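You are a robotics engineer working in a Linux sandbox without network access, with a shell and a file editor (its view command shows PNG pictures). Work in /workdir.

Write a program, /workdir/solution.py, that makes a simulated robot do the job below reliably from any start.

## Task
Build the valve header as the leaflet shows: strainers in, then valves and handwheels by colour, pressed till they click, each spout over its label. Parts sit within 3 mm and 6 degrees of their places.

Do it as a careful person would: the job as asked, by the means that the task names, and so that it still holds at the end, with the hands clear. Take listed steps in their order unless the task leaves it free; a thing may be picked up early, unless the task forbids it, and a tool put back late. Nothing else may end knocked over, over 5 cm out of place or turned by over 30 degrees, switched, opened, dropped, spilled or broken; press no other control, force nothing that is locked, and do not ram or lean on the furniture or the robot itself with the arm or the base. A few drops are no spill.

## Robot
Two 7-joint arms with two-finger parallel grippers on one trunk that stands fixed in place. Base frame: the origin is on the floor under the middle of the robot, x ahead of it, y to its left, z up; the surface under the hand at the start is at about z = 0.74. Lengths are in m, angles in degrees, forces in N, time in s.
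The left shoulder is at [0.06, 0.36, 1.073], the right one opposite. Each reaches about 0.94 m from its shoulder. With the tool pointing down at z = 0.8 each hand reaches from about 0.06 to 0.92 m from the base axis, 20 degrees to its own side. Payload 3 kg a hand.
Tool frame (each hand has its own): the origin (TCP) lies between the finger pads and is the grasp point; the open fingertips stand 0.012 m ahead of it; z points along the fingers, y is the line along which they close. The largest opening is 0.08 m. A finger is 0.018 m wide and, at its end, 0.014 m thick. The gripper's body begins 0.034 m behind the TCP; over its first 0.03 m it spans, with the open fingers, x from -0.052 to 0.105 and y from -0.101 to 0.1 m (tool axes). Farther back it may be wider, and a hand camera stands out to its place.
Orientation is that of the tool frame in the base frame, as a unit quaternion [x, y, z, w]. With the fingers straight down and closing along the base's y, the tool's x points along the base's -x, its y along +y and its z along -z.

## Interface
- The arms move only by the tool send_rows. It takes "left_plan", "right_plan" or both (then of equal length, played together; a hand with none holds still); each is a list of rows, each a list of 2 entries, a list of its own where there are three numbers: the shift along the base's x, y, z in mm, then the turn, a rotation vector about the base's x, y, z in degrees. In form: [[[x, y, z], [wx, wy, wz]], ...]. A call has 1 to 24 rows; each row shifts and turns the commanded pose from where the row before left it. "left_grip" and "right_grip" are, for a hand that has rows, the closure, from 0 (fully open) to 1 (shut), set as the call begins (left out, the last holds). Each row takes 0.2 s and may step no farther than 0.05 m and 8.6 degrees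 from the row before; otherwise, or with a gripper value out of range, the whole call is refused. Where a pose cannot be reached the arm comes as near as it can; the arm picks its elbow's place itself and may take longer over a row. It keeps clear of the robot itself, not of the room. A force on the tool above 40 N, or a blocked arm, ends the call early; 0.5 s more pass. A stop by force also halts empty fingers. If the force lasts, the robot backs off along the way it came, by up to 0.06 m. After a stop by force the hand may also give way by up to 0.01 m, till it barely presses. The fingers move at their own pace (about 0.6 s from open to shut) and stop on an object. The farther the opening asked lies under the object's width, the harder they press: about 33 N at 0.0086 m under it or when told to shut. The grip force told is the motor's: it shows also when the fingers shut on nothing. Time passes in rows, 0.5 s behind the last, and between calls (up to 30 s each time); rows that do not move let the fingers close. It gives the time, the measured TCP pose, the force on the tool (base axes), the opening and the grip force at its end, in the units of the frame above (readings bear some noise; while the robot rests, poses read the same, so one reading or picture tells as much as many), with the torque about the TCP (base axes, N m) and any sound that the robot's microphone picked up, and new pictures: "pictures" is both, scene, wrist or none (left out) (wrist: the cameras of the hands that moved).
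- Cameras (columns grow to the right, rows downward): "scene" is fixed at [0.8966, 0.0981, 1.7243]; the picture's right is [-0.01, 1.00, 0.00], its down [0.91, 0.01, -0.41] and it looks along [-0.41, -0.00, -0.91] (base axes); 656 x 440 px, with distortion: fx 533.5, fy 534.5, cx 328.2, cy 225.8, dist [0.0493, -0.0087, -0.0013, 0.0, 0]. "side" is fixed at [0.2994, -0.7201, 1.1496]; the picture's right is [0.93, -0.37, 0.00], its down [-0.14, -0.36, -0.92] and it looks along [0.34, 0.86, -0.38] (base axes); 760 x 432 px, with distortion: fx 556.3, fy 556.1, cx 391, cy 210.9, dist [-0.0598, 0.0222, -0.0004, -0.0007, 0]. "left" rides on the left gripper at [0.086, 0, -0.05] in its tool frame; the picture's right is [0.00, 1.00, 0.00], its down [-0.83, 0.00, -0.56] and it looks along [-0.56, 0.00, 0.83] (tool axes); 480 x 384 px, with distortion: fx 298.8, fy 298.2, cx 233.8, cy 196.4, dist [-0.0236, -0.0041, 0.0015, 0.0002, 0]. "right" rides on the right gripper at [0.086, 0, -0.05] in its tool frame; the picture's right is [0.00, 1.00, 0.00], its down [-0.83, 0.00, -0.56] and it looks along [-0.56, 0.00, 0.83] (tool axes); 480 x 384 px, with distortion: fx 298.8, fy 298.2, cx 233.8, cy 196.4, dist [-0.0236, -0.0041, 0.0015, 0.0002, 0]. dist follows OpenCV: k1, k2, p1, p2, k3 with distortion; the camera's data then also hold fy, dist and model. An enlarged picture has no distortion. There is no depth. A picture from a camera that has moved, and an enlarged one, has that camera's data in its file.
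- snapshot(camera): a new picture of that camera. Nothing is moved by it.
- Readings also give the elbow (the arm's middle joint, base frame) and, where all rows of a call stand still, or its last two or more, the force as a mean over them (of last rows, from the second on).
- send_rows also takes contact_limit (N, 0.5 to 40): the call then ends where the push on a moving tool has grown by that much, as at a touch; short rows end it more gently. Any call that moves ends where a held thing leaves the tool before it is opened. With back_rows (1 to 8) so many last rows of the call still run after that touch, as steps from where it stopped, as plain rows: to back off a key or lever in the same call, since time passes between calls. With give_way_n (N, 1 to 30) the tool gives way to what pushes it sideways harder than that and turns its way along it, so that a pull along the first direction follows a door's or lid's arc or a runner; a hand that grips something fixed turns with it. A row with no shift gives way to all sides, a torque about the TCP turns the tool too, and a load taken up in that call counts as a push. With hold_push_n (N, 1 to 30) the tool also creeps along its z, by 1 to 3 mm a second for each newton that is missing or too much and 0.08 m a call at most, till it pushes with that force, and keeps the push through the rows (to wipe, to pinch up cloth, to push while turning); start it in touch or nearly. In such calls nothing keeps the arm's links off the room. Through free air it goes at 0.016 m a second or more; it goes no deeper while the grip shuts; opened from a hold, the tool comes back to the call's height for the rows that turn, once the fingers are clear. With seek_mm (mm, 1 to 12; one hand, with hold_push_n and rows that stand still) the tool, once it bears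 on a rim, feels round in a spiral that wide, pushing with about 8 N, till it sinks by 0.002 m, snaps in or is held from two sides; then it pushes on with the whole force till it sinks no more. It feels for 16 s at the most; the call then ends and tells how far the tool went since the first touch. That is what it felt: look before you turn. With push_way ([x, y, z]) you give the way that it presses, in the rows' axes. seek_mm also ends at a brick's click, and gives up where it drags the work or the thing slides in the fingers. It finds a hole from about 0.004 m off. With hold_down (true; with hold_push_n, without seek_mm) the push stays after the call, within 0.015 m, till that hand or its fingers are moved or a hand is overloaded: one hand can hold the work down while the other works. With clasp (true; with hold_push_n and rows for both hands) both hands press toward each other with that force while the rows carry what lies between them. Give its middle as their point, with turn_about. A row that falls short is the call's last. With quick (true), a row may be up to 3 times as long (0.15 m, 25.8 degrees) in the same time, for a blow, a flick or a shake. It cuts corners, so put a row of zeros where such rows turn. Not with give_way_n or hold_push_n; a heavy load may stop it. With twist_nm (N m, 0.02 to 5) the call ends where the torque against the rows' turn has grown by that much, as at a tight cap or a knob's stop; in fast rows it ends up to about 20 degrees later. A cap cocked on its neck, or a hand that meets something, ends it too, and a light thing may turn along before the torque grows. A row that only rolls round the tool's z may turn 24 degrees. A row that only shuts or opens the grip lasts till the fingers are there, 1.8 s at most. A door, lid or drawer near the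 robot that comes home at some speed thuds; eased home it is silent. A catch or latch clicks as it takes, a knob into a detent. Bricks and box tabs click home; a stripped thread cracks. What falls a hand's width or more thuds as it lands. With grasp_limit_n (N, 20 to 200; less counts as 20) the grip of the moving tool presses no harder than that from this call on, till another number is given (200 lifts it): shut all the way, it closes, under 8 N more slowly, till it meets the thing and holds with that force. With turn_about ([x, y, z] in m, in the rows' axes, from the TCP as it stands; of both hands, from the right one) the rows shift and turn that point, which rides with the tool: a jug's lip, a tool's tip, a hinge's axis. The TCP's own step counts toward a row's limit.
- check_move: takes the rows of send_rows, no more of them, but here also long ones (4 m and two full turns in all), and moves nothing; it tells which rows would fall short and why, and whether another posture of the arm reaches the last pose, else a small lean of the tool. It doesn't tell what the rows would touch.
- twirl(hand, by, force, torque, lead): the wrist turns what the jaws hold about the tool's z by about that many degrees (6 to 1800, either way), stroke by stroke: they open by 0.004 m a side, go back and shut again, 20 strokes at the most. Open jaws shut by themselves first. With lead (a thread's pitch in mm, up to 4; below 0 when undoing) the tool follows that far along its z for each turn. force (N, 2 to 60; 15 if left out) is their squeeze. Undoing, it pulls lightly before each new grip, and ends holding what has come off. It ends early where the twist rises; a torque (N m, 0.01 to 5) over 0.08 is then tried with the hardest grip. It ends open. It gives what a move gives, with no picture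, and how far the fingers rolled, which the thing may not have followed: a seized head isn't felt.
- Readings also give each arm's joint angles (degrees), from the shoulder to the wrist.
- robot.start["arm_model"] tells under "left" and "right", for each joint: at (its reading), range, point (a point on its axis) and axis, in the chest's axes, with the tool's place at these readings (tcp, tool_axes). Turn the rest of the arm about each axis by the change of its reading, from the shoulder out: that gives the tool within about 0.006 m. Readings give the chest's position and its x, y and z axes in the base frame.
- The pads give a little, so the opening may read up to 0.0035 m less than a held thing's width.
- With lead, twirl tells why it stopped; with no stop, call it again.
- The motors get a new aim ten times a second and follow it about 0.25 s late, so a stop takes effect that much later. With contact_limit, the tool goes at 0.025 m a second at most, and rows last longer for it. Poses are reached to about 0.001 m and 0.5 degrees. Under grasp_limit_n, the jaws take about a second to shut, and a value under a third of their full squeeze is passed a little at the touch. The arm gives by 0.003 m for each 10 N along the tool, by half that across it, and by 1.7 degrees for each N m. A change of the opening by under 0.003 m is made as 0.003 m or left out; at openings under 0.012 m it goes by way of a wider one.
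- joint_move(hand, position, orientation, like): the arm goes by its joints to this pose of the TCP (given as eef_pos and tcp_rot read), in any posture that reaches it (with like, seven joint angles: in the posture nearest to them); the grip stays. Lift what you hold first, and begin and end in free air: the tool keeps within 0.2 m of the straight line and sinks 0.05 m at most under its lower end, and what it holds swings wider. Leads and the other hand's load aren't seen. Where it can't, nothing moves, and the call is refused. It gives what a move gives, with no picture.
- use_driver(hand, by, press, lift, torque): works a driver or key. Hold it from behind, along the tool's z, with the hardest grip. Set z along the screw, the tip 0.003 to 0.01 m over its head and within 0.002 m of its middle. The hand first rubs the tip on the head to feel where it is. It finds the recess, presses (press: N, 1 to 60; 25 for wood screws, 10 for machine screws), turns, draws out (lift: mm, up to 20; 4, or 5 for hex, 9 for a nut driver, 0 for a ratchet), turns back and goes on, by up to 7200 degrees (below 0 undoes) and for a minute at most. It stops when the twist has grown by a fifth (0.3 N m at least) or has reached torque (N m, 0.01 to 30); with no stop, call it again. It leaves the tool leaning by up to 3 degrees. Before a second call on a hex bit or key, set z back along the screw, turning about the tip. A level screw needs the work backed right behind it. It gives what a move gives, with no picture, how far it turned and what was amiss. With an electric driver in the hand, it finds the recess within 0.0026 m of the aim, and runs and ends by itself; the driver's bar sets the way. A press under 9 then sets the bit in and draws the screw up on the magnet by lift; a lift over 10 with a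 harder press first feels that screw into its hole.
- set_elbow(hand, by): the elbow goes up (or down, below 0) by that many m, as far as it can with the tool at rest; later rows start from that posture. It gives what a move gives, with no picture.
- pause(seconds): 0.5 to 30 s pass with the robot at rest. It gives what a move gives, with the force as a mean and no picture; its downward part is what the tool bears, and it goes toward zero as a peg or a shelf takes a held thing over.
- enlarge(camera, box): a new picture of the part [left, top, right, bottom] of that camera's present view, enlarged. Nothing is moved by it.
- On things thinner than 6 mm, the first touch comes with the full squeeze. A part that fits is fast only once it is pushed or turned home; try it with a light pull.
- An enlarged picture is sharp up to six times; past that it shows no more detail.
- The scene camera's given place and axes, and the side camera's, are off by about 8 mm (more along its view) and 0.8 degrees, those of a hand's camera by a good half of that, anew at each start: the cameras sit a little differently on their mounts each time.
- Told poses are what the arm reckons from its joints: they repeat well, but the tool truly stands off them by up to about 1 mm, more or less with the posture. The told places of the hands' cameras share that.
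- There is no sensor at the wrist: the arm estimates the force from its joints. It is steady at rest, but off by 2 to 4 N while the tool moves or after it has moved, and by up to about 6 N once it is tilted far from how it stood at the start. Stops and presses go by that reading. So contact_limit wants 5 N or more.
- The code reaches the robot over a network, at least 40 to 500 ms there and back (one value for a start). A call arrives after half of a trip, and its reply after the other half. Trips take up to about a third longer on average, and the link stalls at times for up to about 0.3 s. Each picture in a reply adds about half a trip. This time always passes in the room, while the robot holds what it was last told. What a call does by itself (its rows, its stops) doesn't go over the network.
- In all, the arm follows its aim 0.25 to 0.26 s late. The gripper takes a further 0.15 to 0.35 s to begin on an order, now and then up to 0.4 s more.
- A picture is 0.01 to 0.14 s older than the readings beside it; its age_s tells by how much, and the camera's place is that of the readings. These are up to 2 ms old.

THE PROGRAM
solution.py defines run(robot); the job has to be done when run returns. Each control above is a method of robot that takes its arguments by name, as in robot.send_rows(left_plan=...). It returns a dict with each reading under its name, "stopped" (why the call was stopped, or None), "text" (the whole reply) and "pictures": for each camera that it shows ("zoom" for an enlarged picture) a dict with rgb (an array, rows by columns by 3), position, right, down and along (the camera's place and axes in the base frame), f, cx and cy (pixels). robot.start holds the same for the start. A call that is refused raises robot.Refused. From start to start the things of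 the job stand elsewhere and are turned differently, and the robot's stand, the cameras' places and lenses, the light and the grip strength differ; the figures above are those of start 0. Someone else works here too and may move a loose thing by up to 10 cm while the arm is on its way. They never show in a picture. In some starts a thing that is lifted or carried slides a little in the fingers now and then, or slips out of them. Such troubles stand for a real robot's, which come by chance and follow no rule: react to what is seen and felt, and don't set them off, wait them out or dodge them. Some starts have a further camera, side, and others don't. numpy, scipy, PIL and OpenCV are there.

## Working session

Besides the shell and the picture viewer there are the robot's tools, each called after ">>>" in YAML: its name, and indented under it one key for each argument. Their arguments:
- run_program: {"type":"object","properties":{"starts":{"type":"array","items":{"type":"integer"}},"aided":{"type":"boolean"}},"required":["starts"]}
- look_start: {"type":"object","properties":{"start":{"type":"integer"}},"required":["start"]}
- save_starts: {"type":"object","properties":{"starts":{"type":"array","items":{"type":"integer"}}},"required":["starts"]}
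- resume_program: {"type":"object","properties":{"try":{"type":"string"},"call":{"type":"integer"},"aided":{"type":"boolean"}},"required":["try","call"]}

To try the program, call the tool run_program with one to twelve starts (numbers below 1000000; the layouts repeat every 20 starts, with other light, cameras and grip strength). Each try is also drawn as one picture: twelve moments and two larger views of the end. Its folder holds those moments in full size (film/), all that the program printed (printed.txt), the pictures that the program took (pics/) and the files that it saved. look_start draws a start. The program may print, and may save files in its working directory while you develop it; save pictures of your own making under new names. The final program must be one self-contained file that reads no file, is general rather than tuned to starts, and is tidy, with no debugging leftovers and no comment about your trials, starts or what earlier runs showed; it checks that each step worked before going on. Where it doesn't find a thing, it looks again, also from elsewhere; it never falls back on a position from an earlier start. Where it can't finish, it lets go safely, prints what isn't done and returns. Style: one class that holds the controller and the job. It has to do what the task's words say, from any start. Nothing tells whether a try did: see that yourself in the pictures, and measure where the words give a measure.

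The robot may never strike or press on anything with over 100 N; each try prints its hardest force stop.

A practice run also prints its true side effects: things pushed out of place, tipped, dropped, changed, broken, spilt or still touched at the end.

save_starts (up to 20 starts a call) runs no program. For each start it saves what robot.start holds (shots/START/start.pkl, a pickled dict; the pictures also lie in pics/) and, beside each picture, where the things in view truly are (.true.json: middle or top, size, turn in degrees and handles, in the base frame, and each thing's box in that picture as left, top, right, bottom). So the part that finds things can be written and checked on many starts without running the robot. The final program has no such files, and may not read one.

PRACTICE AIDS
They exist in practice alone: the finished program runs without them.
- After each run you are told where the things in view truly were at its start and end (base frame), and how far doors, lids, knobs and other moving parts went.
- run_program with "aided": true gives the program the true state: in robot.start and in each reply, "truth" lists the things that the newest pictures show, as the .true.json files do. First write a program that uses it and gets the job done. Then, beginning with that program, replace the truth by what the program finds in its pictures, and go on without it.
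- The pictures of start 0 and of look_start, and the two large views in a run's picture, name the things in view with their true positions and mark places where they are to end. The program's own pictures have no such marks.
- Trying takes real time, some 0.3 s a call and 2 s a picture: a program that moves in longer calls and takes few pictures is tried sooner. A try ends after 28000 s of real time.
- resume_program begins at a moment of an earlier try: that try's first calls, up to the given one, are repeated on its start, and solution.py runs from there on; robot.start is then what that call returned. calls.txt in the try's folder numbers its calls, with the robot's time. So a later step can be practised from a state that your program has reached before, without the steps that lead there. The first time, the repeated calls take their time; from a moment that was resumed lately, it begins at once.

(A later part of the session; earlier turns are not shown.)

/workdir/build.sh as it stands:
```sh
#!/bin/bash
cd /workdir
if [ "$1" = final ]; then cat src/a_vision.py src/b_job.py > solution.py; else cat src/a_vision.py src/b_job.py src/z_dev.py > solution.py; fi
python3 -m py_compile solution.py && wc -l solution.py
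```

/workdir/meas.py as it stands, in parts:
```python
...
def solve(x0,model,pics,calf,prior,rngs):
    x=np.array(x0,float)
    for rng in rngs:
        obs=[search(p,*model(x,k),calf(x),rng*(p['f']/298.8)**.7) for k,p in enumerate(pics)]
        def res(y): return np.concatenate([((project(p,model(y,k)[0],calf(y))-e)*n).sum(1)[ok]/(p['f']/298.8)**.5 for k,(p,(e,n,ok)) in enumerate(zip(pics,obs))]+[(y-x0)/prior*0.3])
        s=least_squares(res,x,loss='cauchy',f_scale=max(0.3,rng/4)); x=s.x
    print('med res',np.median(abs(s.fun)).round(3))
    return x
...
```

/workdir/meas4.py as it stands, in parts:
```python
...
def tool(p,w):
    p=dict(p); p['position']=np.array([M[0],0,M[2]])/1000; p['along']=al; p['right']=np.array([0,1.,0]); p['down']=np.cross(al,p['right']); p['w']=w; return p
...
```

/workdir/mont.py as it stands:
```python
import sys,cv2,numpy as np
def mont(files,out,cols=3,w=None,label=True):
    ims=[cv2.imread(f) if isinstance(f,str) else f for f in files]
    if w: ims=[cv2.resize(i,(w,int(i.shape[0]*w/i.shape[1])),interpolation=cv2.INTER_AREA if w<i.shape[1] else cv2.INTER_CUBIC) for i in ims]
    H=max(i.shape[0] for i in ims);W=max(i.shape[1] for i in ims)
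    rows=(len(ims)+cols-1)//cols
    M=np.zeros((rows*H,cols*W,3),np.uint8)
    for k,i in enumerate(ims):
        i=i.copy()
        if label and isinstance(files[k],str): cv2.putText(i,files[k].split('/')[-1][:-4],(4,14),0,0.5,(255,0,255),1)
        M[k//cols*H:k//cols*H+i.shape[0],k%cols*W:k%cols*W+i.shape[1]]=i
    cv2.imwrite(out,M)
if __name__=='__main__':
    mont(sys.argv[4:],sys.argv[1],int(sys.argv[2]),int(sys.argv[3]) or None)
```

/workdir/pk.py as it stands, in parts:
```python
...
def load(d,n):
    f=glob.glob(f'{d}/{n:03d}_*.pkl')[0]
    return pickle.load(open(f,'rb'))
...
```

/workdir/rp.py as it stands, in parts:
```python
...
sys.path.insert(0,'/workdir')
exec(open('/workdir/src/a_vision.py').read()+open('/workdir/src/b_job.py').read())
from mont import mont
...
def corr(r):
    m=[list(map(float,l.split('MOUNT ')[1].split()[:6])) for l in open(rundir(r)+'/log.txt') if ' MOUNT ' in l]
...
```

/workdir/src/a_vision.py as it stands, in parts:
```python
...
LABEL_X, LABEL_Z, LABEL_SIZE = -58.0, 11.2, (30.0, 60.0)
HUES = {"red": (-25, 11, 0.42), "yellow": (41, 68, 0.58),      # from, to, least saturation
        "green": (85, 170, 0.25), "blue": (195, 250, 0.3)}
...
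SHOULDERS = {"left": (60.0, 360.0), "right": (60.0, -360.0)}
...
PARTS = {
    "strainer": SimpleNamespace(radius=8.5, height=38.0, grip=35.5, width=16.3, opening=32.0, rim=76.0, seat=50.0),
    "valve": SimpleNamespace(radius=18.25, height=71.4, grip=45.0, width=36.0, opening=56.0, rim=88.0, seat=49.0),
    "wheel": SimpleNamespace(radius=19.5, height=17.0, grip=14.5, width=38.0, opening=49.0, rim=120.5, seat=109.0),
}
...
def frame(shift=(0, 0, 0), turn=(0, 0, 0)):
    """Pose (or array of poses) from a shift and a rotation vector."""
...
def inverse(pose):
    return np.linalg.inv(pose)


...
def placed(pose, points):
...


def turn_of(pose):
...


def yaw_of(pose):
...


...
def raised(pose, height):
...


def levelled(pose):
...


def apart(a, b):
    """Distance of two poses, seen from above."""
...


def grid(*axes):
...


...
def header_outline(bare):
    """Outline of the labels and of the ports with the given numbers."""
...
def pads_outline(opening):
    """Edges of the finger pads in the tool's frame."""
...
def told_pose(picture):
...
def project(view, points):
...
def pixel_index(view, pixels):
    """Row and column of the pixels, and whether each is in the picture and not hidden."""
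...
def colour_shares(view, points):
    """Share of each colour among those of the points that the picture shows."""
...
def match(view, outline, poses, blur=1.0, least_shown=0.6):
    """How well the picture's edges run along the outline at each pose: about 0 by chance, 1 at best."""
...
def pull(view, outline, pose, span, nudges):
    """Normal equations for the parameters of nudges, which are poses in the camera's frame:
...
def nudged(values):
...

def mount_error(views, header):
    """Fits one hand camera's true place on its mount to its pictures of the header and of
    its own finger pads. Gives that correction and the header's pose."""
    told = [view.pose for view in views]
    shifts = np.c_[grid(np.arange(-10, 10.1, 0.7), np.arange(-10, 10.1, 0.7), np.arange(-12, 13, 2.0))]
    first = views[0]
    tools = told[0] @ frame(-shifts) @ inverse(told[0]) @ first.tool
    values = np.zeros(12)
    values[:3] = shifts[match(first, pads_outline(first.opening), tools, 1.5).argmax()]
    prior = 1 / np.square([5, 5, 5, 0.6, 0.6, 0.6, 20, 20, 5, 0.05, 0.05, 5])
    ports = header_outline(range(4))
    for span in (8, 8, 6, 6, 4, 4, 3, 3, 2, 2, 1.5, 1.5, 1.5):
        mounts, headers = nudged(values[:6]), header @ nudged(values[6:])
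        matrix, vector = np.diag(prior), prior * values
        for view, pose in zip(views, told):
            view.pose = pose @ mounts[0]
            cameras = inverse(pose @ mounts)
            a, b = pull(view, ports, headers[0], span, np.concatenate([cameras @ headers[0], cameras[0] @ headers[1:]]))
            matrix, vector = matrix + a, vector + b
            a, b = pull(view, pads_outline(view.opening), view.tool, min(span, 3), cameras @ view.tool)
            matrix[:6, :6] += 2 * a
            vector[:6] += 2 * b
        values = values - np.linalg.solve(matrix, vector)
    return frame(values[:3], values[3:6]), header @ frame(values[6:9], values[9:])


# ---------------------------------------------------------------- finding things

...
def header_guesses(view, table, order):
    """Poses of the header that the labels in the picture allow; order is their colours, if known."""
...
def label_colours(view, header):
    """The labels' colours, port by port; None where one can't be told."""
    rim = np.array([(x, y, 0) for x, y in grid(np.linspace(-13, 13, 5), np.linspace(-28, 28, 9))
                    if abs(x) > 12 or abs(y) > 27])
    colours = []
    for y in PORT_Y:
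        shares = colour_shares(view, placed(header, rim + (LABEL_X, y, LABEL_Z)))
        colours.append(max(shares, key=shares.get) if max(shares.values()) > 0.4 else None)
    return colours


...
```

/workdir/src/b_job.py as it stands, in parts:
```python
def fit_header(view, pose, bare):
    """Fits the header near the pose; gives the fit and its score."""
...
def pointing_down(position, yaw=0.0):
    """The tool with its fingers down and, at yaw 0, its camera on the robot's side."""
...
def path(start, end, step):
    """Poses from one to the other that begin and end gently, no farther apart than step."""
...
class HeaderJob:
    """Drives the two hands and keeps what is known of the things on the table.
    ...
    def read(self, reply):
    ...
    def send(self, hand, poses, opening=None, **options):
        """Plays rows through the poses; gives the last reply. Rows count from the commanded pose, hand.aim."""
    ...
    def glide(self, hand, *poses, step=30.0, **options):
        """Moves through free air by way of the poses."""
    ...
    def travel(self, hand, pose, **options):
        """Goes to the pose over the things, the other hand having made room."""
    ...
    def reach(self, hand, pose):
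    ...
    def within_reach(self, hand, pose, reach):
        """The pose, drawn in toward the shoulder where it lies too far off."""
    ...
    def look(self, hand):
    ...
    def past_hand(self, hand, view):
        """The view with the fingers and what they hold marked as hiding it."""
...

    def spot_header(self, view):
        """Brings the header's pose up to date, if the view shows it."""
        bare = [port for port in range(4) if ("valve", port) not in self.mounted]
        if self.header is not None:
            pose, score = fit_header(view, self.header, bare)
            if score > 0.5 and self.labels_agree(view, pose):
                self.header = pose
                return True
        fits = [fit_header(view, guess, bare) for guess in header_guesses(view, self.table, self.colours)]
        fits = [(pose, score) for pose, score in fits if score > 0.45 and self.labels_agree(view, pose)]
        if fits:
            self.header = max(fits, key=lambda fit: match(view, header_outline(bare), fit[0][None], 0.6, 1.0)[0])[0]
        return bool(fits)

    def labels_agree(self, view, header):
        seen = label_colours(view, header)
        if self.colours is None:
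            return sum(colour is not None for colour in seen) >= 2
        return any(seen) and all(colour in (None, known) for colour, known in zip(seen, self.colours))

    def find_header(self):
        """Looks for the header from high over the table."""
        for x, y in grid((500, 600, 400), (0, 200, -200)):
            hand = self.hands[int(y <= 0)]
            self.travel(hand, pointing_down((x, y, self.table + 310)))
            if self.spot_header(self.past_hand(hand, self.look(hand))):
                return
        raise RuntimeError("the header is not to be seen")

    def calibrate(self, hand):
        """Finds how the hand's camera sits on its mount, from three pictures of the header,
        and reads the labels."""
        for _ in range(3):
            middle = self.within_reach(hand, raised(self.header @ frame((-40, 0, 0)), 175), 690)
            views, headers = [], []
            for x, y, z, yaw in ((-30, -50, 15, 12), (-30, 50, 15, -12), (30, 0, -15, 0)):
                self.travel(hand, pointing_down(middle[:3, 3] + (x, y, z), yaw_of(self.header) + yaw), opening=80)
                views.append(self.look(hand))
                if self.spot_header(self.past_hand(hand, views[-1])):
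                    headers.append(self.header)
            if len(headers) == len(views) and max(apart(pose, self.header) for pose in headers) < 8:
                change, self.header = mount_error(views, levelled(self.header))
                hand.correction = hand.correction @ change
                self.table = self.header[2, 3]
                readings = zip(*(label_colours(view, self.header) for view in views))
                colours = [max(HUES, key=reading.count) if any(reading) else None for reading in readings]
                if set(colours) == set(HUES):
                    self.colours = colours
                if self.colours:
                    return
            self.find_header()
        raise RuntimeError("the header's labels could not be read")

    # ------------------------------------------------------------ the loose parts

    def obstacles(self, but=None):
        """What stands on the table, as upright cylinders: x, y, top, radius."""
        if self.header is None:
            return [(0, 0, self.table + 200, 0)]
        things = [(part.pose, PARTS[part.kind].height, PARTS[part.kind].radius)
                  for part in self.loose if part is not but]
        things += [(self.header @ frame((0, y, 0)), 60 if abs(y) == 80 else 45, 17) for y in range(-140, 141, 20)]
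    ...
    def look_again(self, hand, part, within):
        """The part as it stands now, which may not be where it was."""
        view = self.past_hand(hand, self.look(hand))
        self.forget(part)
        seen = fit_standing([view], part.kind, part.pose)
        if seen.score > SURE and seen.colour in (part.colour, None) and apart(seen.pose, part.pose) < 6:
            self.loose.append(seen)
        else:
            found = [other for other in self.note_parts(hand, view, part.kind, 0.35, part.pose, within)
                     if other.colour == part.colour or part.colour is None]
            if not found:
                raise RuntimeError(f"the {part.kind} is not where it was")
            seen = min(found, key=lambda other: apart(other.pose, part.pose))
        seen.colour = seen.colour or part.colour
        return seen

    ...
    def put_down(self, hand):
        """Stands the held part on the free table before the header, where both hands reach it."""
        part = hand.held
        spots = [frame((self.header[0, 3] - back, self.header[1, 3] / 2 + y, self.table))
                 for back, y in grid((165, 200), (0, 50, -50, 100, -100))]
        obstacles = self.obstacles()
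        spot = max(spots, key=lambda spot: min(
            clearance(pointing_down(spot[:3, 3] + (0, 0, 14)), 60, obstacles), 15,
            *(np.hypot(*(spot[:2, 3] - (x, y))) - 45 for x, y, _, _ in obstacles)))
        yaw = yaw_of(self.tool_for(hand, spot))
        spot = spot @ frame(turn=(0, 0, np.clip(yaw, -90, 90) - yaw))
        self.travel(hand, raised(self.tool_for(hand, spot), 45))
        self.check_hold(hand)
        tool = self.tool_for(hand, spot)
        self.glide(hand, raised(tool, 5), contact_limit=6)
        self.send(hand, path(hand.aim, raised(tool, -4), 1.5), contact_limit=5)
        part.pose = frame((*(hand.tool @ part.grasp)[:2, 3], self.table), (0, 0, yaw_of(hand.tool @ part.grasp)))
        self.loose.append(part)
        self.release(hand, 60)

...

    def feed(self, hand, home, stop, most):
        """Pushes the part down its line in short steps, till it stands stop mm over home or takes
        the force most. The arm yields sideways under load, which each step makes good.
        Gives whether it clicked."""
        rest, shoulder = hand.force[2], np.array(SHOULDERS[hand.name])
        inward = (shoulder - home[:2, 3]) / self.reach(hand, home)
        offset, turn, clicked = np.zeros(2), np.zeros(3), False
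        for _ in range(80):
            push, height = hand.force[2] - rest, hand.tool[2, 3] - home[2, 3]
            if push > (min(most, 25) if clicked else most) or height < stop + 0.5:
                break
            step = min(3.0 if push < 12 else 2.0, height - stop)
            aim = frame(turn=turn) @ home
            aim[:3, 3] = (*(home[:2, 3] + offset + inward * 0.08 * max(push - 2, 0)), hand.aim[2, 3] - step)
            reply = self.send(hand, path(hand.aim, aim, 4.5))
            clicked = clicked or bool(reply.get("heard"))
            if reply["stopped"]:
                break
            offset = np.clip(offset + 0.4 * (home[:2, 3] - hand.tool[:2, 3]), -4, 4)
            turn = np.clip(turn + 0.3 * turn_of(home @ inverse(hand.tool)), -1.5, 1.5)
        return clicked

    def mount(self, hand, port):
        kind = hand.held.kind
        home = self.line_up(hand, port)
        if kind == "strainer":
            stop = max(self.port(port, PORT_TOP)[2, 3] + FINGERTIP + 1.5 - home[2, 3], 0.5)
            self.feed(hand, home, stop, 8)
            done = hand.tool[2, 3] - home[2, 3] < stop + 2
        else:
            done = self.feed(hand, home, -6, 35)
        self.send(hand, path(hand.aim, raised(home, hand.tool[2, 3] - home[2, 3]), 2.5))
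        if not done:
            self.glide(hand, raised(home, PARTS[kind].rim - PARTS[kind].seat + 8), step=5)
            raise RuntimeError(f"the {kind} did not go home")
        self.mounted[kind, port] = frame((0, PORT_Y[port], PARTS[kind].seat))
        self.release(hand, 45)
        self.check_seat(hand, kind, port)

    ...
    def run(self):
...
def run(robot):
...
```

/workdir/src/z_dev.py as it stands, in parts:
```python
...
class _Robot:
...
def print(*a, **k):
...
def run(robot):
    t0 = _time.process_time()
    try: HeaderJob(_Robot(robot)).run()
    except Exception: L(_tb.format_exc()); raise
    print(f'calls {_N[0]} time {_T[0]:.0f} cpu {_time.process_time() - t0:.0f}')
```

View /workdir/tmp/a.jpg

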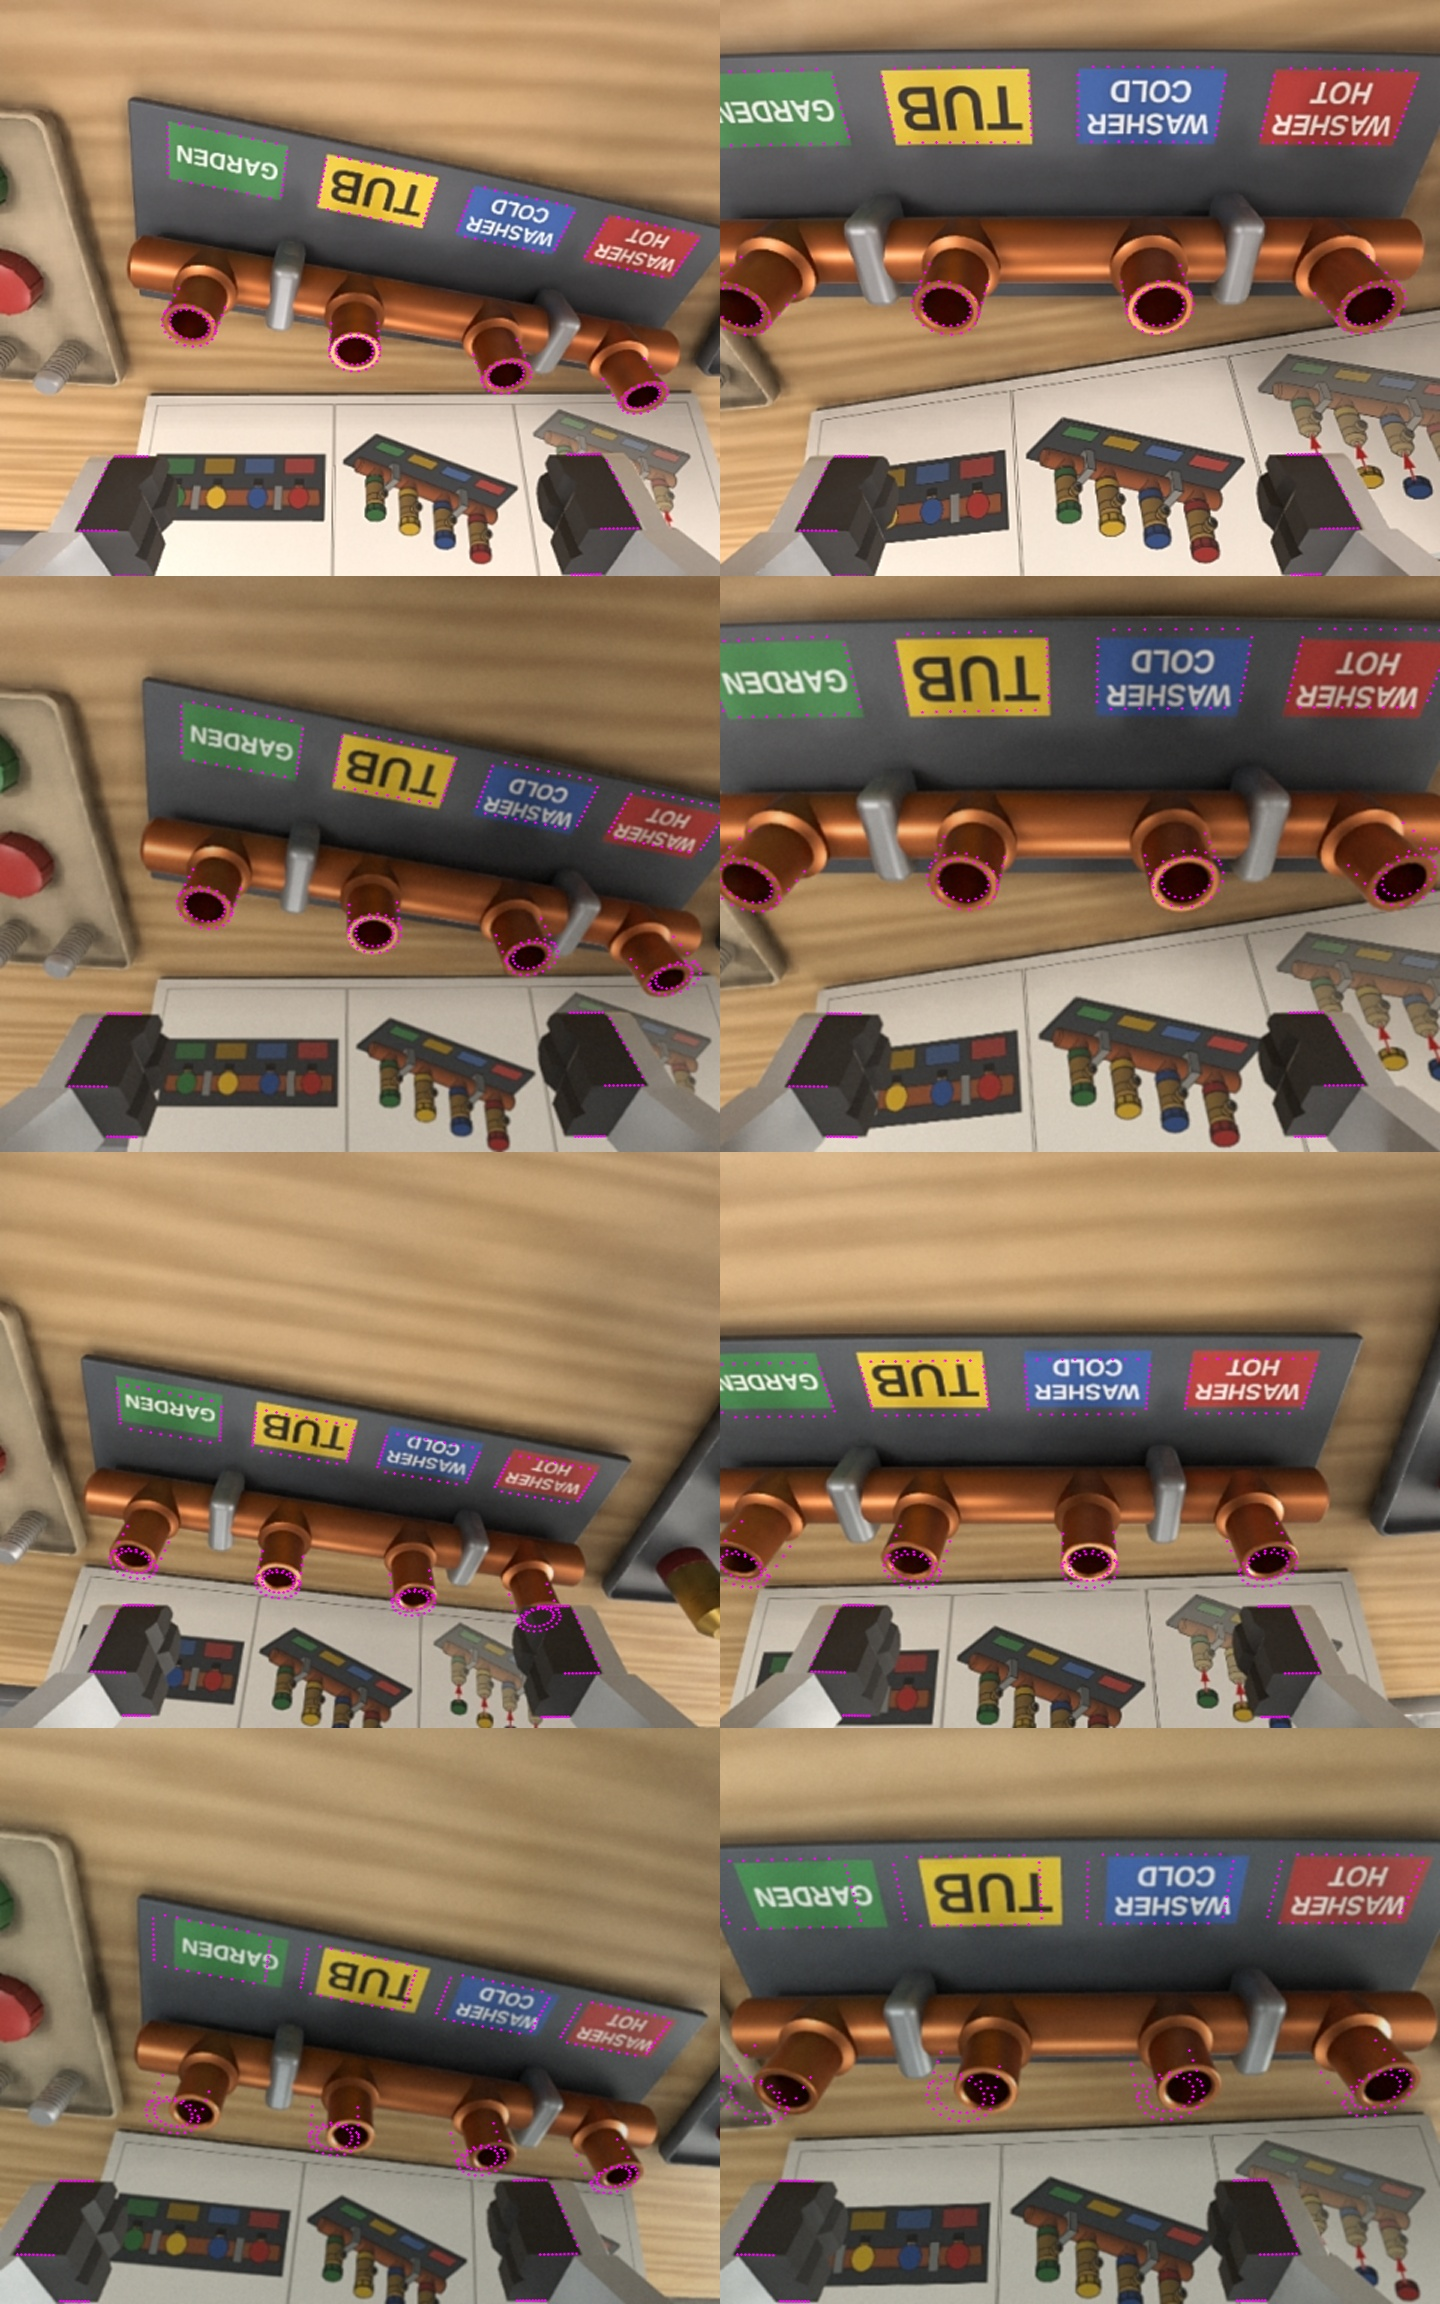

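```bash
cd /workdir && python3 - <<'E'
s=open('src/a_vision.py').read()
a=s.index("def mount_error("); b=s.index("# ---------------------------------------------------------------- finding things")
s=s[:a]+'''def mount_error(views, header):
    """Fits one hand camera's true place on its mount to its pictures of its own finger pads and of
    the header, which the last of them showed at that pose. Gives that correction and the header's pose."""
    told, last = [view.pose for view in views], views[-1]
    shifts = grid(*[np.arange(-12.6, 12.7, 0.7)] * 2, np.arange(-12, 13, 2.0))
    moves = last.pose @ frame(shifts) @ inverse(last.pose)
    best = sum(match(view, pads_outline(view.opening), view.pose @ frame(-shifts) @ inverse(view.pose) @ view.tool, 1.5)
               for view in views[-2:]).argmax()
    values, header = np.r_[shifts[best], np.zeros(9)], levelled(moves[best] @ header)
    prior = 1 / np.square([5, 5, 5, 0.6, 0.6, 0.6, 20, 20, 10, 0.01, 0.01, 5])
    ports = header_outline(range(4))
    for span in (4, 4, 4, 3, 3, 3, 2, 2, 1.5, 1.5, 1.5):
        mounts, headers = nudged(values[:6]), header @ nudged(values[6:])
        matrix, vector = np.diag(prior), prior * values
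        for view, pose in zip(views, told):
            view.pose = pose @ mounts[0]
            cameras = inverse(pose @ mounts)
            a, b = pull(view, ports, headers[0], span, np.concatenate([cameras @ headers[0], cameras[0] @ headers[1:]]))
            matrix, vector = matrix + a, vector + b
            a, b = pull(view, pads_outline(view.opening), view.tool, min(span, 3), cameras @ view.tool)
            matrix[:6, :6] += 2 * a
            vector[:6] += 2 * b
        values = values - np.linalg.solve(matrix, vector)
    return frame(values[:3], values[3:6]), header @ frame(values[6:9], values[9:])


'''+s[b:]
s=s.replace('''    """The labels' colours, port by port; None where one can't be told."""''','''    """The labels' colours, port by port: "plain" where there is none, None where it isn't seen."""''')
s=s.replace('''        shares = colour_shares(view, placed(header, rim + (LABEL_X, y, LABEL_Z)))
        colours.append(max(shares, key=shares.get) if max(shares.values()) > 0.4 else None)
''','''        points = placed(header, rim + (LABEL_X, y, LABEL_Z))
        shares = dict(colour_shares(view, points), plain=0.4)
        seen = pixel_index(view, project(view, points))[2].mean() > 0.4
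        colours.append(max(shares, key=shares.get) if seen else None)
''')
open('src/a_vision.py','w').write(s)

s=open('src/b_job.py').read()
a=s.index("    def spot_header("); b=s.index("    def find_header(")
s=s[:a]+'''    def spot_header(self, view):
        """Brings the header's pose up to date, if the view shows it."""
        bare = [port for port in range(4) if ("valve", port) not in self.mounted]
        guesses = [] if self.header is None else [self.header]
        for guess in header_guesses(view, self.table, self.colours):
            if all(apart(guess, other) > 2 for other in guesses):
                guesses.append(guess)
        fits = [fit_header(view, guess, bare) for guess in guesses]
        poses = [pose for pose, score in fits if score > 0.5 and self.labels_agree(view, pose)]
        if poses:
            self.header = poses[match(view, header_outline(bare), np.array(poses), 0.6, 1.0).argmax()]
            self.table = self.header[2, 3]
        return bool(poses)

    def labels_agree(self, view, header):
        seen = label_colours(view, header)
        if self.colours is None:
            return "plain" not in seen and len(set(seen) - {None}) >= 2
        return sum((colour == known) - (colour not in (None, known)) for colour, known in zip(seen, self.colours)) > 0

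'''+s[b:]
a=s.index("    def calibrate("); b=s.index("    # ------------------------------------------------------------ the loose parts")
s=s[:a]+'''    def calibrate(self, hand):
        """Finds how the hand's camera sits on its mount, from three pictures of the header,
        and reads the labels."""
        for attempt in range(4):
            middle = self.within_reach(hand, self.header @ frame((-40, 0, 175 + 10 * attempt)), 735)
            views, headers = [], []
            for x, y, z, yaw in ((-30, -60, 15, 20), (-30, 60, 15, -20), (25, 0, -15, 0)):
                self.travel(hand, pointing_down(middle[:3, 3] + (x, y, z), yaw_of(self.header) + yaw), opening=80)
                views.append(self.look(hand))
                if self.spot_header(self.past_hand(hand, views[-1])):
                    headers.append(self.header)
            if len(headers) < len(views):
                self.find_header()
                continue
            change, header = mount_error(views, self.header)
            views = [self.past_hand(hand, view) for view in views]
            if min(match(view, header_outline(range(4)), header[None], 0.6, 0.25)[0] for view in views) > 0.6:
                hand.correction, self.header = hand.correction @ change, header
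                readings = zip(*(label_colours(view, header) for view in views))
                colours = [max(HUES, key=reading.count) if set(reading) & set(HUES) else None for reading in readings]
                if set(colours) == set(HUES):
                    self.colours = colours
                if self.colours:
                    return
        raise RuntimeError("the header and its labels could not be measured")

'''+s[b:]
s=s.replace("if other.colour == part.colour or part.colour is None]","if None in (other.colour, part.colour) or other.colour == part.colour]")
s=s.replace("seen = min(found, key=lambda other: apart(other.pose, part.pose))","seen = min(found, key=lambda other: apart(other.pose, part.pose) - 60 * (other.colour == part.colour))")
s=s.replace("        seen.colour = seen.colour or part.colour\n","        if seen.colour is None and apart(seen.pose, part.pose) < 15:\n            seen.colour = part.colour\n")
s=s.replace("path(hand.aim, raised(tool, -4), 1.5), contact_limit=5)","path(hand.aim, raised(tool, -10), 2), contact_limit=5)")
a=s.index("    def feed("); b=s.index("    def mount(")
s=s[:a]+'''    def feed(self, hand, home, stop, most):
        """Pushes the part down its line in short steps, till it stands stop mm over home or takes
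        the force most. Each step makes good what the arm yields sideways under load; where the
        part is held up, the line gives way to the sideways force. Gives whether it clicked."""
        rest, line = hand.force, home[:2, 3].copy()
        inward = (SHOULDERS[hand.name] - line) / self.reach(hand, home)
        offset, turn, clicked, stalls = np.zeros(2), np.zeros(3), False, 0
        for _ in range(80):
            force, height = hand.force - rest, hand.tool[2, 3] - home[2, 3]
            stalls += force[2] > most
            if height < stop + 0.5 or stalls > 5 or clicked and force[2] > 24:
                break
            step = 0 if force[2] > most else min(3.0 if force[2] < min(12, most - 3) else 1.5, height - stop)
            aim = frame(turn=turn) @ home
            aim[:3, 3] = (*(line + offset + inward * 0.08 * max(force[2] - 2, 0)), hand.aim[2, 3] - step)
            reply = self.send(hand, path(hand.aim, aim, 4.5))
            clicked = clicked or bool(reply.get("heard"))
            if reply["stopped"]:
                break
            force, sunk = hand.force - rest, height - (hand.tool[2, 3] - home[2, 3])
            sideways = np.linalg.norm(force[:2])
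            if sunk < 1 and force[2] > 3 and sideways > max(2.5, 0.2 * force[2]):
                line += force[:2] / sideways * min(0.1 * sideways, 0.5)
            offset = np.clip(offset + 0.4 * (line - hand.tool[:2, 3]), -4, 4)
            turn = np.clip(turn + 0.3 * turn_of(home @ inverse(hand.tool)), -1.5, 1.5)
        return clicked

'''+s[b:]
s=s.replace("self.feed(hand, home, stop, 8)","self.feed(hand, home, stop, 7)").replace("self.feed(hand, home, -6, 35)","self.feed(hand, home, -6, 33)")
s=s.replace("        self.send(hand, path(hand.aim, raised(home, hand.tool[2, 3] - home[2, 3]), 2.5))\n","        self.send(hand, path(hand.aim, hand.tool, 2.5))\n")
s=s.replace("self.glide(hand, raised(home, PARTS[kind].rim - PARTS[kind].seat + 8), step=5)","self.glide(hand, raised(hand.aim, home[2, 3] + PARTS[kind].rim - PARTS[kind].seat + 8 - hand.aim[2, 3]), step=5)")
open('src/b_job.py','w').write(s)
s=open('src/z_dev.py').read()
s=s.replace("    try: HeaderJob(_Robot(robot)).run()","    try:\n        j = HeaderJob(_Robot(robot)); _pk.dump({h.name: h.mount for h in j.hands}, open('mounts.pkl', 'wb')); j.run()")
open('src/z_dev.py','w').write(s)
E
cat > tmp/t4.py <<'E'
exec(open('rp.py').read().split("if __name__")[0])
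import pickle,time
def toolpose(st,h):
    T=frame(np.array(st[h+'_eef_pos'])*1000); T[:3,:3]=Rotation.from_quat(st[h+'_tcp_rot']).as_matrix(); return T
for r,ns in(('10_0',(0,1,2)),('10_0',(3,4,5)),('11_14',(0,1,2)),('11_14',(3,4,5)),('11_17',(0,1,2)),('11_17',(3,4,5)),('11_15',(0,1,2)),('11_15',(3,4,5)),('11_3',(4,5,6)),('11_3',(7,8,9))):
    st=pickle.load(open(f"shots/{r.split('_')[1]}/start.pkl",'rb'))
    V=[view(r,n) for n in ns]; h=V[0].hand
    M=inverse(toolpose(st,h))@told_pose(st['pictures'][h])
    for v in V: v.pose=v.pose@inverse(corr(r)[h]); v.tool=v.pose@inverse(M); v.opening=80
    F=[fit_header(V[-1],g,range(4)) for g in header_guesses(V[-1],740,['green','yellow','blue','red'])]; H=max(F,key=lambda f:f[1])[0]
    t=time.time(); c,H=mount_error(V,H)
    print(r,h,c[:3,3],turn_of(c),H[:3,3],turn_of(H),[round(float(match(v,header_outline(range(4)),H[None],0.6,0.25)[0]),2) for v in V],[round(float(match(v,pads_outline(80),v.tool[None],0.6)[0]),2) for v in V],f'{time.time()-t:.1f}')
E
python3 tmp/t4.py; ./build.sh
```

```text
10_0 left [-3.8  -0.85 -6.22] [0.07 0.12 0.29] [627.35  77.12 739.78] [ 0.    0.   -2.85] [0.88, 0.86, 0.9] [0.93, 0.85, 0.94] 0.5
10_0 right [ 3.85 -1.2  -4.69] [-0.41 -0.78  0.01] [628.37  77.59 739.9 ] [-0.   -0.   -2.87] [0.87, 0.86, 0.88] [0.91, 0.89, 0.95] 0.5
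11_14 left [-1.5  -3.95  4.92] [-0.73 -0.08  0.33] [637.8   75.74 740.34] [  0.    -0.   -12.41] [0.88, 0.89, 0.88] [0.93, 0.87, 0.94] 0.5
11_14 right [1.12 2.14 5.86] [ 0.19 -0.29  0.3 ] [636.27  76.18 740.2 ] [ -0.    0.  -12.5] [0.85, 0.86, 0.88] [0.91, 0.82, 0.94] 0.5
11_17 left [ 1.05 -6.24 -3.17] [-0.17 -0.13 -0.06] [740.7  -30.64 739.66] [-0.   -0.   -5.24] [0.76, 0.76, 0.87] [0.92, 0.81, 0.81] 0.5
11_17 right [ 9.75 -1.48  4.74] [-0.    0.5   0.06] [740.65 -31.17 739.96] [-0.   -0.   -5.42] [0.84, 0.83, 0.87] [0.9, 0.9, 0.93] 0.5
11_15 left [-0.02 -4.21 -3.94] [-0.56  0.04 -0.41] [726.19 168.41 739.91] [  0.    -0.   -11.07] [0.88, 0.88, 0.9] [0.95, 0.89, 0.91] 0.5
11_15 right [ 3.22 -2.25 -4.22] [ 0.12  0.46 -0.14] [725.66 168.3  739.79] [  0.     0.   -11.14] [0.71, 0.73, 0.85] [0.93, 0.88, 0.91] 0.5
11_3 left [7.9  2.27 1.21] [-0.08 -0.28  0.42] [631.47  86.14 739.93] [ 0.    0.   15.04] [0.87, 0.9, 0.91] [0.78, 0.93, 0.88] 0.5
11_3 right [ 0.37 -0.62  8.09] [ 0.1   0.28 -0.05] [631.89  85.74 739.43] [ 0.    0.   15.01] [0.85, 0.87, 0.89] [0.7, 0.95, 0.88] 0.5
1151 solution.py
```

```bash
cd /workdir && sed -i 's/np.arange(-12.6, 12.7, 0.7)\] \* 2, np.arange(-12, 13, 2.0)/np.arange(-14, 14.1, 0.7)] * 2, np.arange(-14, 15, 2.0)/' src/a_vision.py && ./build.sh
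```

```text
1151 solution.py
```

>>> run_program:
  starts: [1,2,4,5,6,7]
  aided: true

```text
start 1: the program ran to its end; ended at 691 s after 466 calls; force stops 0; side effects: none; picture: runs/012_start1/film.png
truly, at the start (base frame, m): copper header middle [0.617, 0.092, 0.778], turned -93.0 degrees; mesh strainer middle [0.681, -0.156, 0.764], turned -90.0 degrees; mesh strainer middle [0.681, -0.202, 0.764], turned -90.0 degrees; mesh strainer middle [0.681, -0.248, 0.764], turned -90.0 degrees; mesh strainer middle [0.681, -0.294, 0.764], turned -90.0 degrees; red push-fit valve middle [0.662, 0.335, 0.781], turned -90.0 degrees; red handwheel middle [0.623, -0.18, 0.753], turned -90.0 degrees; blue push-fit valve middle [0.572, 0.435, 0.781], turned -90.0 degrees; blue handwheel middle [0.557, -0.27, 0.753], turned -90.0 degrees; yellow push-fit valve middle [0.662, 0.435, 0.781], turned -90.0 degrees; yellow handwheel middle [0.623, -0.27, 0.753], turned -90.0 degrees; green push-fit valve middle [0.572, 0.335, 0.781], turned -90.0 degrees; green handwheel middle [0.557, -0.18, 0.753], turned -90.0 degrees; handwheel tray middle [0.615, -0.225, 0.747], turned -90.0 degrees; valve tray middle [0.615, 0.385, 0.747], turned -90.0 degrees; header leaflet middle [0.83, 0.048, 0.873], turned -92.0 degrees
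truly, at the end (base frame, m): copper header middle [0.617, 0.092, 0.778], turned -93.0 degrees; mesh strainer middle [0.63, -0.029, 0.809], turned -93.0 degrees; mesh strainer middle [0.635, 0.051, 0.809], turned -122.0 degrees; mesh strainer middle [0.639, 0.13, 0.809], turned -94.0 degrees; mesh strainer middle [0.645, 0.211, 0.809], turned -93.0 degrees; red push-fit valve middle [0.636, 0.211, 0.825], turned -93.0 degrees; red handwheel middle [0.644, 0.21, 0.858], turned -94.0 degrees; blue push-fit valve middle [0.631, 0.131, 0.825], turned -93.0 degrees; blue handwheel middle [0.639, 0.13, 0.858], turned -94.0 degrees; yellow push-fit valve middle [0.627, 0.051, 0.825], turned -93.0 degrees; yellow handwheel middle [0.635, 0.051, 0.858], turned -93.0 degrees; green push-fit valve middle [0.622, -0.029, 0.825], turned -93.0 degrees; green handwheel middle [0.63, -0.029, 0.858], turned -94.0 degrees; valve tray middle [0.615, 0.385, 0.747], turned -90.0 degrees; handwheel tray middle [0.615, -0.225, 0.747], turned -90.0 degrees
The header is built.
calls 466 time 691 cpu 17

start 2: the program ran to its end; ended at 756 s after 469 calls; force stops 0; side effects: none; picture: runs/012_start2/film.png
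truly, at the start (base frame, m): copper header middle [0.617, 0.133, 0.778], turned -85.0 degrees; mesh strainer middle [0.681, -0.106, 0.764], turned -90.0 degrees; mesh strainer middle [0.681, -0.152, 0.764], turned -90.0 degrees; mesh strainer middle [0.681, -0.198, 0.764], turned -90.0 degrees; mesh strainer middle [0.681, -0.244, 0.764], turned -90.0 degrees; red push-fit valve middle [0.662, 0.385, 0.781], turned -90.0 degrees; red handwheel middle [0.623, -0.13, 0.753], turned -90.0 degrees; blue push-fit valve middle [0.572, 0.485, 0.781], turned -90.0 degrees; blue handwheel middle [0.557, -0.22, 0.753], turned -90.0 degrees; yellow push-fit valve middle [0.662, 0.485, 0.781], turned -90.0 degrees; yellow handwheel middle [0.623, -0.22, 0.753], turned -90.0 degrees; green push-fit valve middle [0.572, 0.385, 0.781], turned -90.0 degrees; green handwheel middle [0.557, -0.13, 0.753], turned -90.0 degrees; valve tray middle [0.615, 0.435, 0.747], turned -90.0 degrees; handwheel tray middle [0.615, -0.175, 0.747], turned -90.0 degrees; header leaflet middle [0.836, 0.12, 0.873], turned -92.0 degrees
truly, at the end (base frame, m): copper header middle [0.617, 0.133, 0.778], turned -85.0 degrees; mesh strainer middle [0.648, 0.015, 0.809], turned -90.0 degrees; mesh strainer middle [0.641, 0.095, 0.809], turned -85.0 degrees; mesh strainer middle [0.634, 0.174, 0.809], turned -85.0 degrees; mesh strainer middle [0.628, 0.254, 0.809], turned -84.0 degrees; red push-fit valve middle [0.619, 0.253, 0.825], turned -85.0 degrees; red handwheel middle [0.627, 0.254, 0.858], turned -85.0 degrees; blue push-fit valve middle [0.626, 0.174, 0.825], turned -85.0 degrees; blue handwheel middle [0.634, 0.174, 0.858], turned -85.0 degrees; yellow push-fit valve middle [0.633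, 0.094, 0.825], turned -85.0 degrees; yellow handwheel middle [0.641, 0.094, 0.858], turned -85.0 degrees; green push-fit valve middle [0.64, 0.014, 0.825], turned -85.0 degrees; green handwheel middle [0.648, 0.015, 0.858], turned -85.0 degrees; valve tray middle [0.615, 0.435, 0.747], turned -90.0 degrees; handwheel tray middle [0.615, -0.175, 0.747], turned -90.0 degrees
The header is built.
calls 469 time 756 cpu 16

start 4: the program ran to its end; ended at 860 s after 551 calls; force stops 0; side effects: none; picture: runs/012_start4/film.png
truly, at the start (base frame, m): copper header middle [0.709, -0.011, 0.778], turned -94.0 degrees; mesh strainer middle [0.781, -0.256, 0.764], turned -90.0 degrees; mesh strainer middle [0.781, -0.302, 0.764], turned -90.0 degrees; mesh strainer middle [0.781, -0.348, 0.764], turned -90.0 degrees; mesh strainer middle [0.781, -0.394, 0.764], turned -90.0 degrees; red push-fit valve middle [0.762, 0.235, 0.781], turned -90.0 degrees; red handwheel middle [0.723, -0.28, 0.753], turned -90.0 degrees; blue push-fit valve middle [0.672, 0.335, 0.781], turned -90.0 degrees; blue handwheel middle [0.657, -0.37, 0.753], turned -90.0 degrees; yellow push-fit valve middle [0.762, 0.335, 0.781], turned -90.0 degrees; yellow handwheel middle [0.723, -0.37, 0.753], turned -90.0 degrees; green push-fit valve middle [0.672, 0.235, 0.781], turned -90.0 degrees; green handwheel middle [0.657, -0.28, 0.753], turned -90.0 degrees; valve tray middle [0.715, 0.285, 0.747], turned -90.0 degrees; handwheel tray middle [0.715, -0.325, 0.747], turned -90.0 degrees
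truly, at the end (base frame, m): copper header middle [0.709, -0.011, 0.778], turned -94.0 degrees; mesh strainer middle [0.721, -0.132, 0.809], turned -94.0 degrees; mesh strainer middle [0.726, -0.053, 0.809], turned -94.0 degrees; mesh strainer middle [0.732, 0.027, 0.809], turned -97.0 degrees; mesh strainer middle [0.738, 0.107, 0.809], turned -95.0 degrees; red push-fit valve middle [0.729, 0.108, 0.825], turned -94.0 degrees; red handwheel middle [0.737, 0.107, 0.858], turned -94.0 degrees; blue push-fit valve middle [0.724, 0.028, 0.825], turned -94.0 degrees; blue handwheel middle [0.732, 0.027, 0.858], turned -94.0 degrees; yellow push-fit valve middle [0.718, -0.052, 0.825], turned -94.0 degrees; yellow handwheel middle [0.726, -0.053, 0.858], turned -94.0 degrees; green push-fit valve middle [0.712, -0.132, 0.825], turned -94.0 degrees; green handwheel middle [0.72, -0.132, 0.858], turned -94.0 degrees; handwheel tray middle [0.715, -0.325, 0.747], turned -90.0 degrees; valve tray middle [0.715, 0.285, 0.747], turned -90.0 degrees
The header is built.
calls 551 time 860 cpu 19

start 5: the program ran to its end; ended at 894 s after 492 calls; force stops 0; side effects: none; picture: runs/012_start5/film.png
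truly, at the start (base frame, m): copper header middle [0.668, 0.022, 0.778], turned -91.0 degrees; mesh strainer middle [0.731, -0.206, 0.764], turned -90.0 degrees; mesh strainer middle [0.731, -0.252, 0.764], turned -90.0 degrees; mesh strainer middle [0.731, -0.298, 0.764], turned -90.0 degrees; mesh strainer middle [0.731, -0.344, 0.764], turned -90.0 degrees; red push-fit valve middle [0.712, 0.285, 0.781], turned -90.0 degrees; red handwheel middle [0.673, -0.23, 0.753], turned -90.0 degrees; blue push-fit valve middle [0.622, 0.385, 0.781], turned -90.0 degrees; blue handwheel middle [0.607, -0.32, 0.753], turned -90.0 degrees; yellow push-fit valve middle [0.712, 0.385, 0.781], turned -90.0 degrees; yellow handwheel middle [0.673, -0.32, 0.753], turned -90.0 degrees; green push-fit valve middle [0.622, 0.285, 0.781], turned -90.0 degrees; green handwheel middle [0.607, -0.23, 0.753], turned -90.0 degrees; valve tray middle [0.665, 0.335, 0.747], turned -90.0 degrees; handwheel tray middle [0.665, -0.275, 0.747], turned -90.0 degrees
truly, at the end (base frame, m): copper header middle [0.668, 0.022, 0.778], turned -91.0 degrees; mesh strainer middle [0.686, -0.098, 0.809], turned -110.0 degrees; mesh strainer middle [0.688, -0.018, 0.809], turned -91.0 degrees; mesh strainer middle [0.689, 0.062, 0.809], turned -91.0 degrees; mesh strainer middle [0.691, 0.142, 0.809], turned -90.0 degrees; red push-fit valve middle [0.683, 0.142, 0.825], turned -91.0 degrees; red handwheel middle [0.691, 0.142, 0.858], turned -92.0 degrees; blue push-fit valve middle [0.681, 0.062, 0.825], turned -91.0 degrees; blue handwheel middle [0.689, 0.062, 0.858], turned -91.0 degrees; yellow push-fit valve middle [0.68, -0.018, 0.825], turned -91.0 degrees; yellow handwheel middle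 [0.688, -0.018, 0.858], turned -91.0 degrees; green push-fit valve middle [0.678, -0.098, 0.825], turned -91.0 degrees; green handwheel middle [0.686, -0.098, 0.858], turned -91.0 degrees; valve tray middle [0.665, 0.335, 0.747], turned -90.0 degrees; handwheel tray middle [0.665, -0.275, 0.747], turned -90.0 degrees
The header is built.
calls 492 time 894 cpu 17

start 6: the program ran to its end; ended at 675 s after 479 calls; force stops 0; side effects: none; picture: runs/012_start6/film.png
truly, at the start (base frame, m): copper header middle [0.614, 0.137, 0.778], turned -92.0 degrees; mesh strainer middle [0.681, -0.106, 0.764], turned -90.0 degrees; mesh strainer middle [0.681, -0.152, 0.764], turned -90.0 degrees; mesh strainer middle [0.681, -0.198, 0.764], turned -90.0 degrees; mesh strainer middle [0.681, -0.244, 0.764], turned -90.0 degrees; red push-fit valve middle [0.662, 0.385, 0.781], turned -90.0 degrees; red handwheel middle [0.623, -0.13, 0.753], turned -90.0 degrees; blue push-fit valve middle [0.572, 0.485, 0.781], turned -90.0 degrees; blue handwheel middle [0.557, -0.22, 0.753], turned -90.0 degrees; yellow push-fit valve middle [0.662, 0.485, 0.781], turned -90.0 degrees; yellow handwheel middle [0.623, -0.22, 0.753], turned -90.0 degrees; green push-fit valve middle [0.572, 0.385, 0.781], turned -90.0 degrees; green handwheel middle [0.557, -0.13, 0.753], turned -90.0 degrees; valve tray middle [0.615, 0.435, 0.747], turned -90.0 degrees; header leaflet middle [0.843, 0.162, 0.873], turned -91.0 degrees; handwheel tray middle [0.615, -0.175, 0.747], turned -90.0 degrees
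truly, at the end (base frame, m): copper header middle [0.614, 0.137, 0.778], turned -92.0 degrees; mesh strainer middle [0.63, 0.016, 0.809], turned -120.0 degrees; mesh strainer middle [0.632, 0.096, 0.809], turned -91.0 degrees; mesh strainer middle [0.635, 0.177, 0.809], turned -91.0 degrees; mesh strainer middle [0.638, 0.256, 0.809], turned -66.0 degrees; red push-fit valve middle [0.63, 0.256, 0.825], turned -92.0 degrees; red handwheel middle [0.638, 0.256, 0.858], turned -87.0 degrees; blue push-fit valve middle [0.627, 0.176, 0.825], turned -92.0 degrees; blue handwheel middle [0.635, 0.176, 0.858], turned -92.0 degrees; yellow push-fit valve middle [0.624, 0.096, 0.825], turned -92.0 degrees; yellow handwheel middle [0.632, 0.096, 0.858], turned -91.0 degrees; green push-fit valve middle [0.622, 0.016, 0.825], turned -92.0 degrees; green handwheel middle [0.63, 0.016, 0.858], turned -92.0 degrees; valve tray middle [0.615, 0.435, 0.747], turned -90.0 degrees; handwheel tray middle [0.615, -0.175, 0.747], turned -90.0 degrees
The header is built.
calls 479 time 675 cpu 16

start 7: the program ran to its end; ended at 723 s after 475 calls; force stops 0; side effects: none; picture: runs/012_start7/film.png
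truly, at the start (base frame, m): copper header middle [0.658, 0.025, 0.778], turned -90.0 degrees; mesh strainer middle [0.731, -0.206, 0.764], turned -90.0 degrees; mesh strainer middle [0.731, -0.252, 0.764], turned -90.0 degrees; mesh strainer middle [0.731, -0.298, 0.764], turned -90.0 degrees; mesh strainer middle [0.731, -0.344, 0.764], turned -90.0 degrees; red push-fit valve middle [0.712, 0.285, 0.781], turned -90.0 degrees; red handwheel middle [0.673, -0.23, 0.753], turned -90.0 degrees; blue push-fit valve middle [0.622, 0.385, 0.781], turned -90.0 degrees; blue handwheel middle [0.607, -0.32, 0.753], turned -90.0 degrees; yellow push-fit valve middle [0.712, 0.385, 0.781], turned -90.0 degrees; yellow handwheel middle [0.673, -0.32, 0.753], turned -90.0 degrees; green push-fit valve middle [0.622, 0.285, 0.781], turned -90.0 degrees; green handwheel middle [0.607, -0.23, 0.753], turned -90.0 degrees; handwheel tray middle [0.665, -0.275, 0.747], turned -90.0 degrees; valve tray middle [0.665, 0.335, 0.747], turned -90.0 degrees; header leaflet middle [0.883, 0.005, 0.873], turned -91.0 degrees
truly, at the end (base frame, m): copper header middle [0.658, 0.025, 0.778], turned -90.0 degrees; mesh strainer middle [0.678, -0.095, 0.809], turned -109.0 degrees; mesh strainer middle [0.678, -0.015, 0.809], turned -90.0 degrees; mesh strainer middle [0.678, 0.065, 0.809], turned -91.0 degrees; mesh strainer middle [0.679, 0.145, 0.809], turned -91.0 degrees; red push-fit valve middle [0.671, 0.145, 0.825], turned -90.0 degrees; red handwheel middle [0.679, 0.145, 0.858], turned -90.0 degrees; blue push-fit valve middle [0.67, 0.065, 0.825], turned -90.0 degrees; blue handwheel middle [0.678, 0.065, 0.858], turned -90.0 degrees; yellow push-fit valve middle [0.67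, -0.015, 0.825], turned -90.0 degrees; yellow handwheel middle [0.678, -0.015, 0.858], turned -90.0 degrees; green push-fit valve middle [0.67, -0.095, 0.825], turned -90.0 degrees; green handwheel middle [0.678, -0.095, 0.858], turned -90.0 degrees; valve tray middle [0.665, 0.336, 0.747], turned -90.0 degrees; handwheel tray middle [0.665, -0.275, 0.747], turned -90.0 degrees
The header is built.
calls 475 time 722 cpu 16
```

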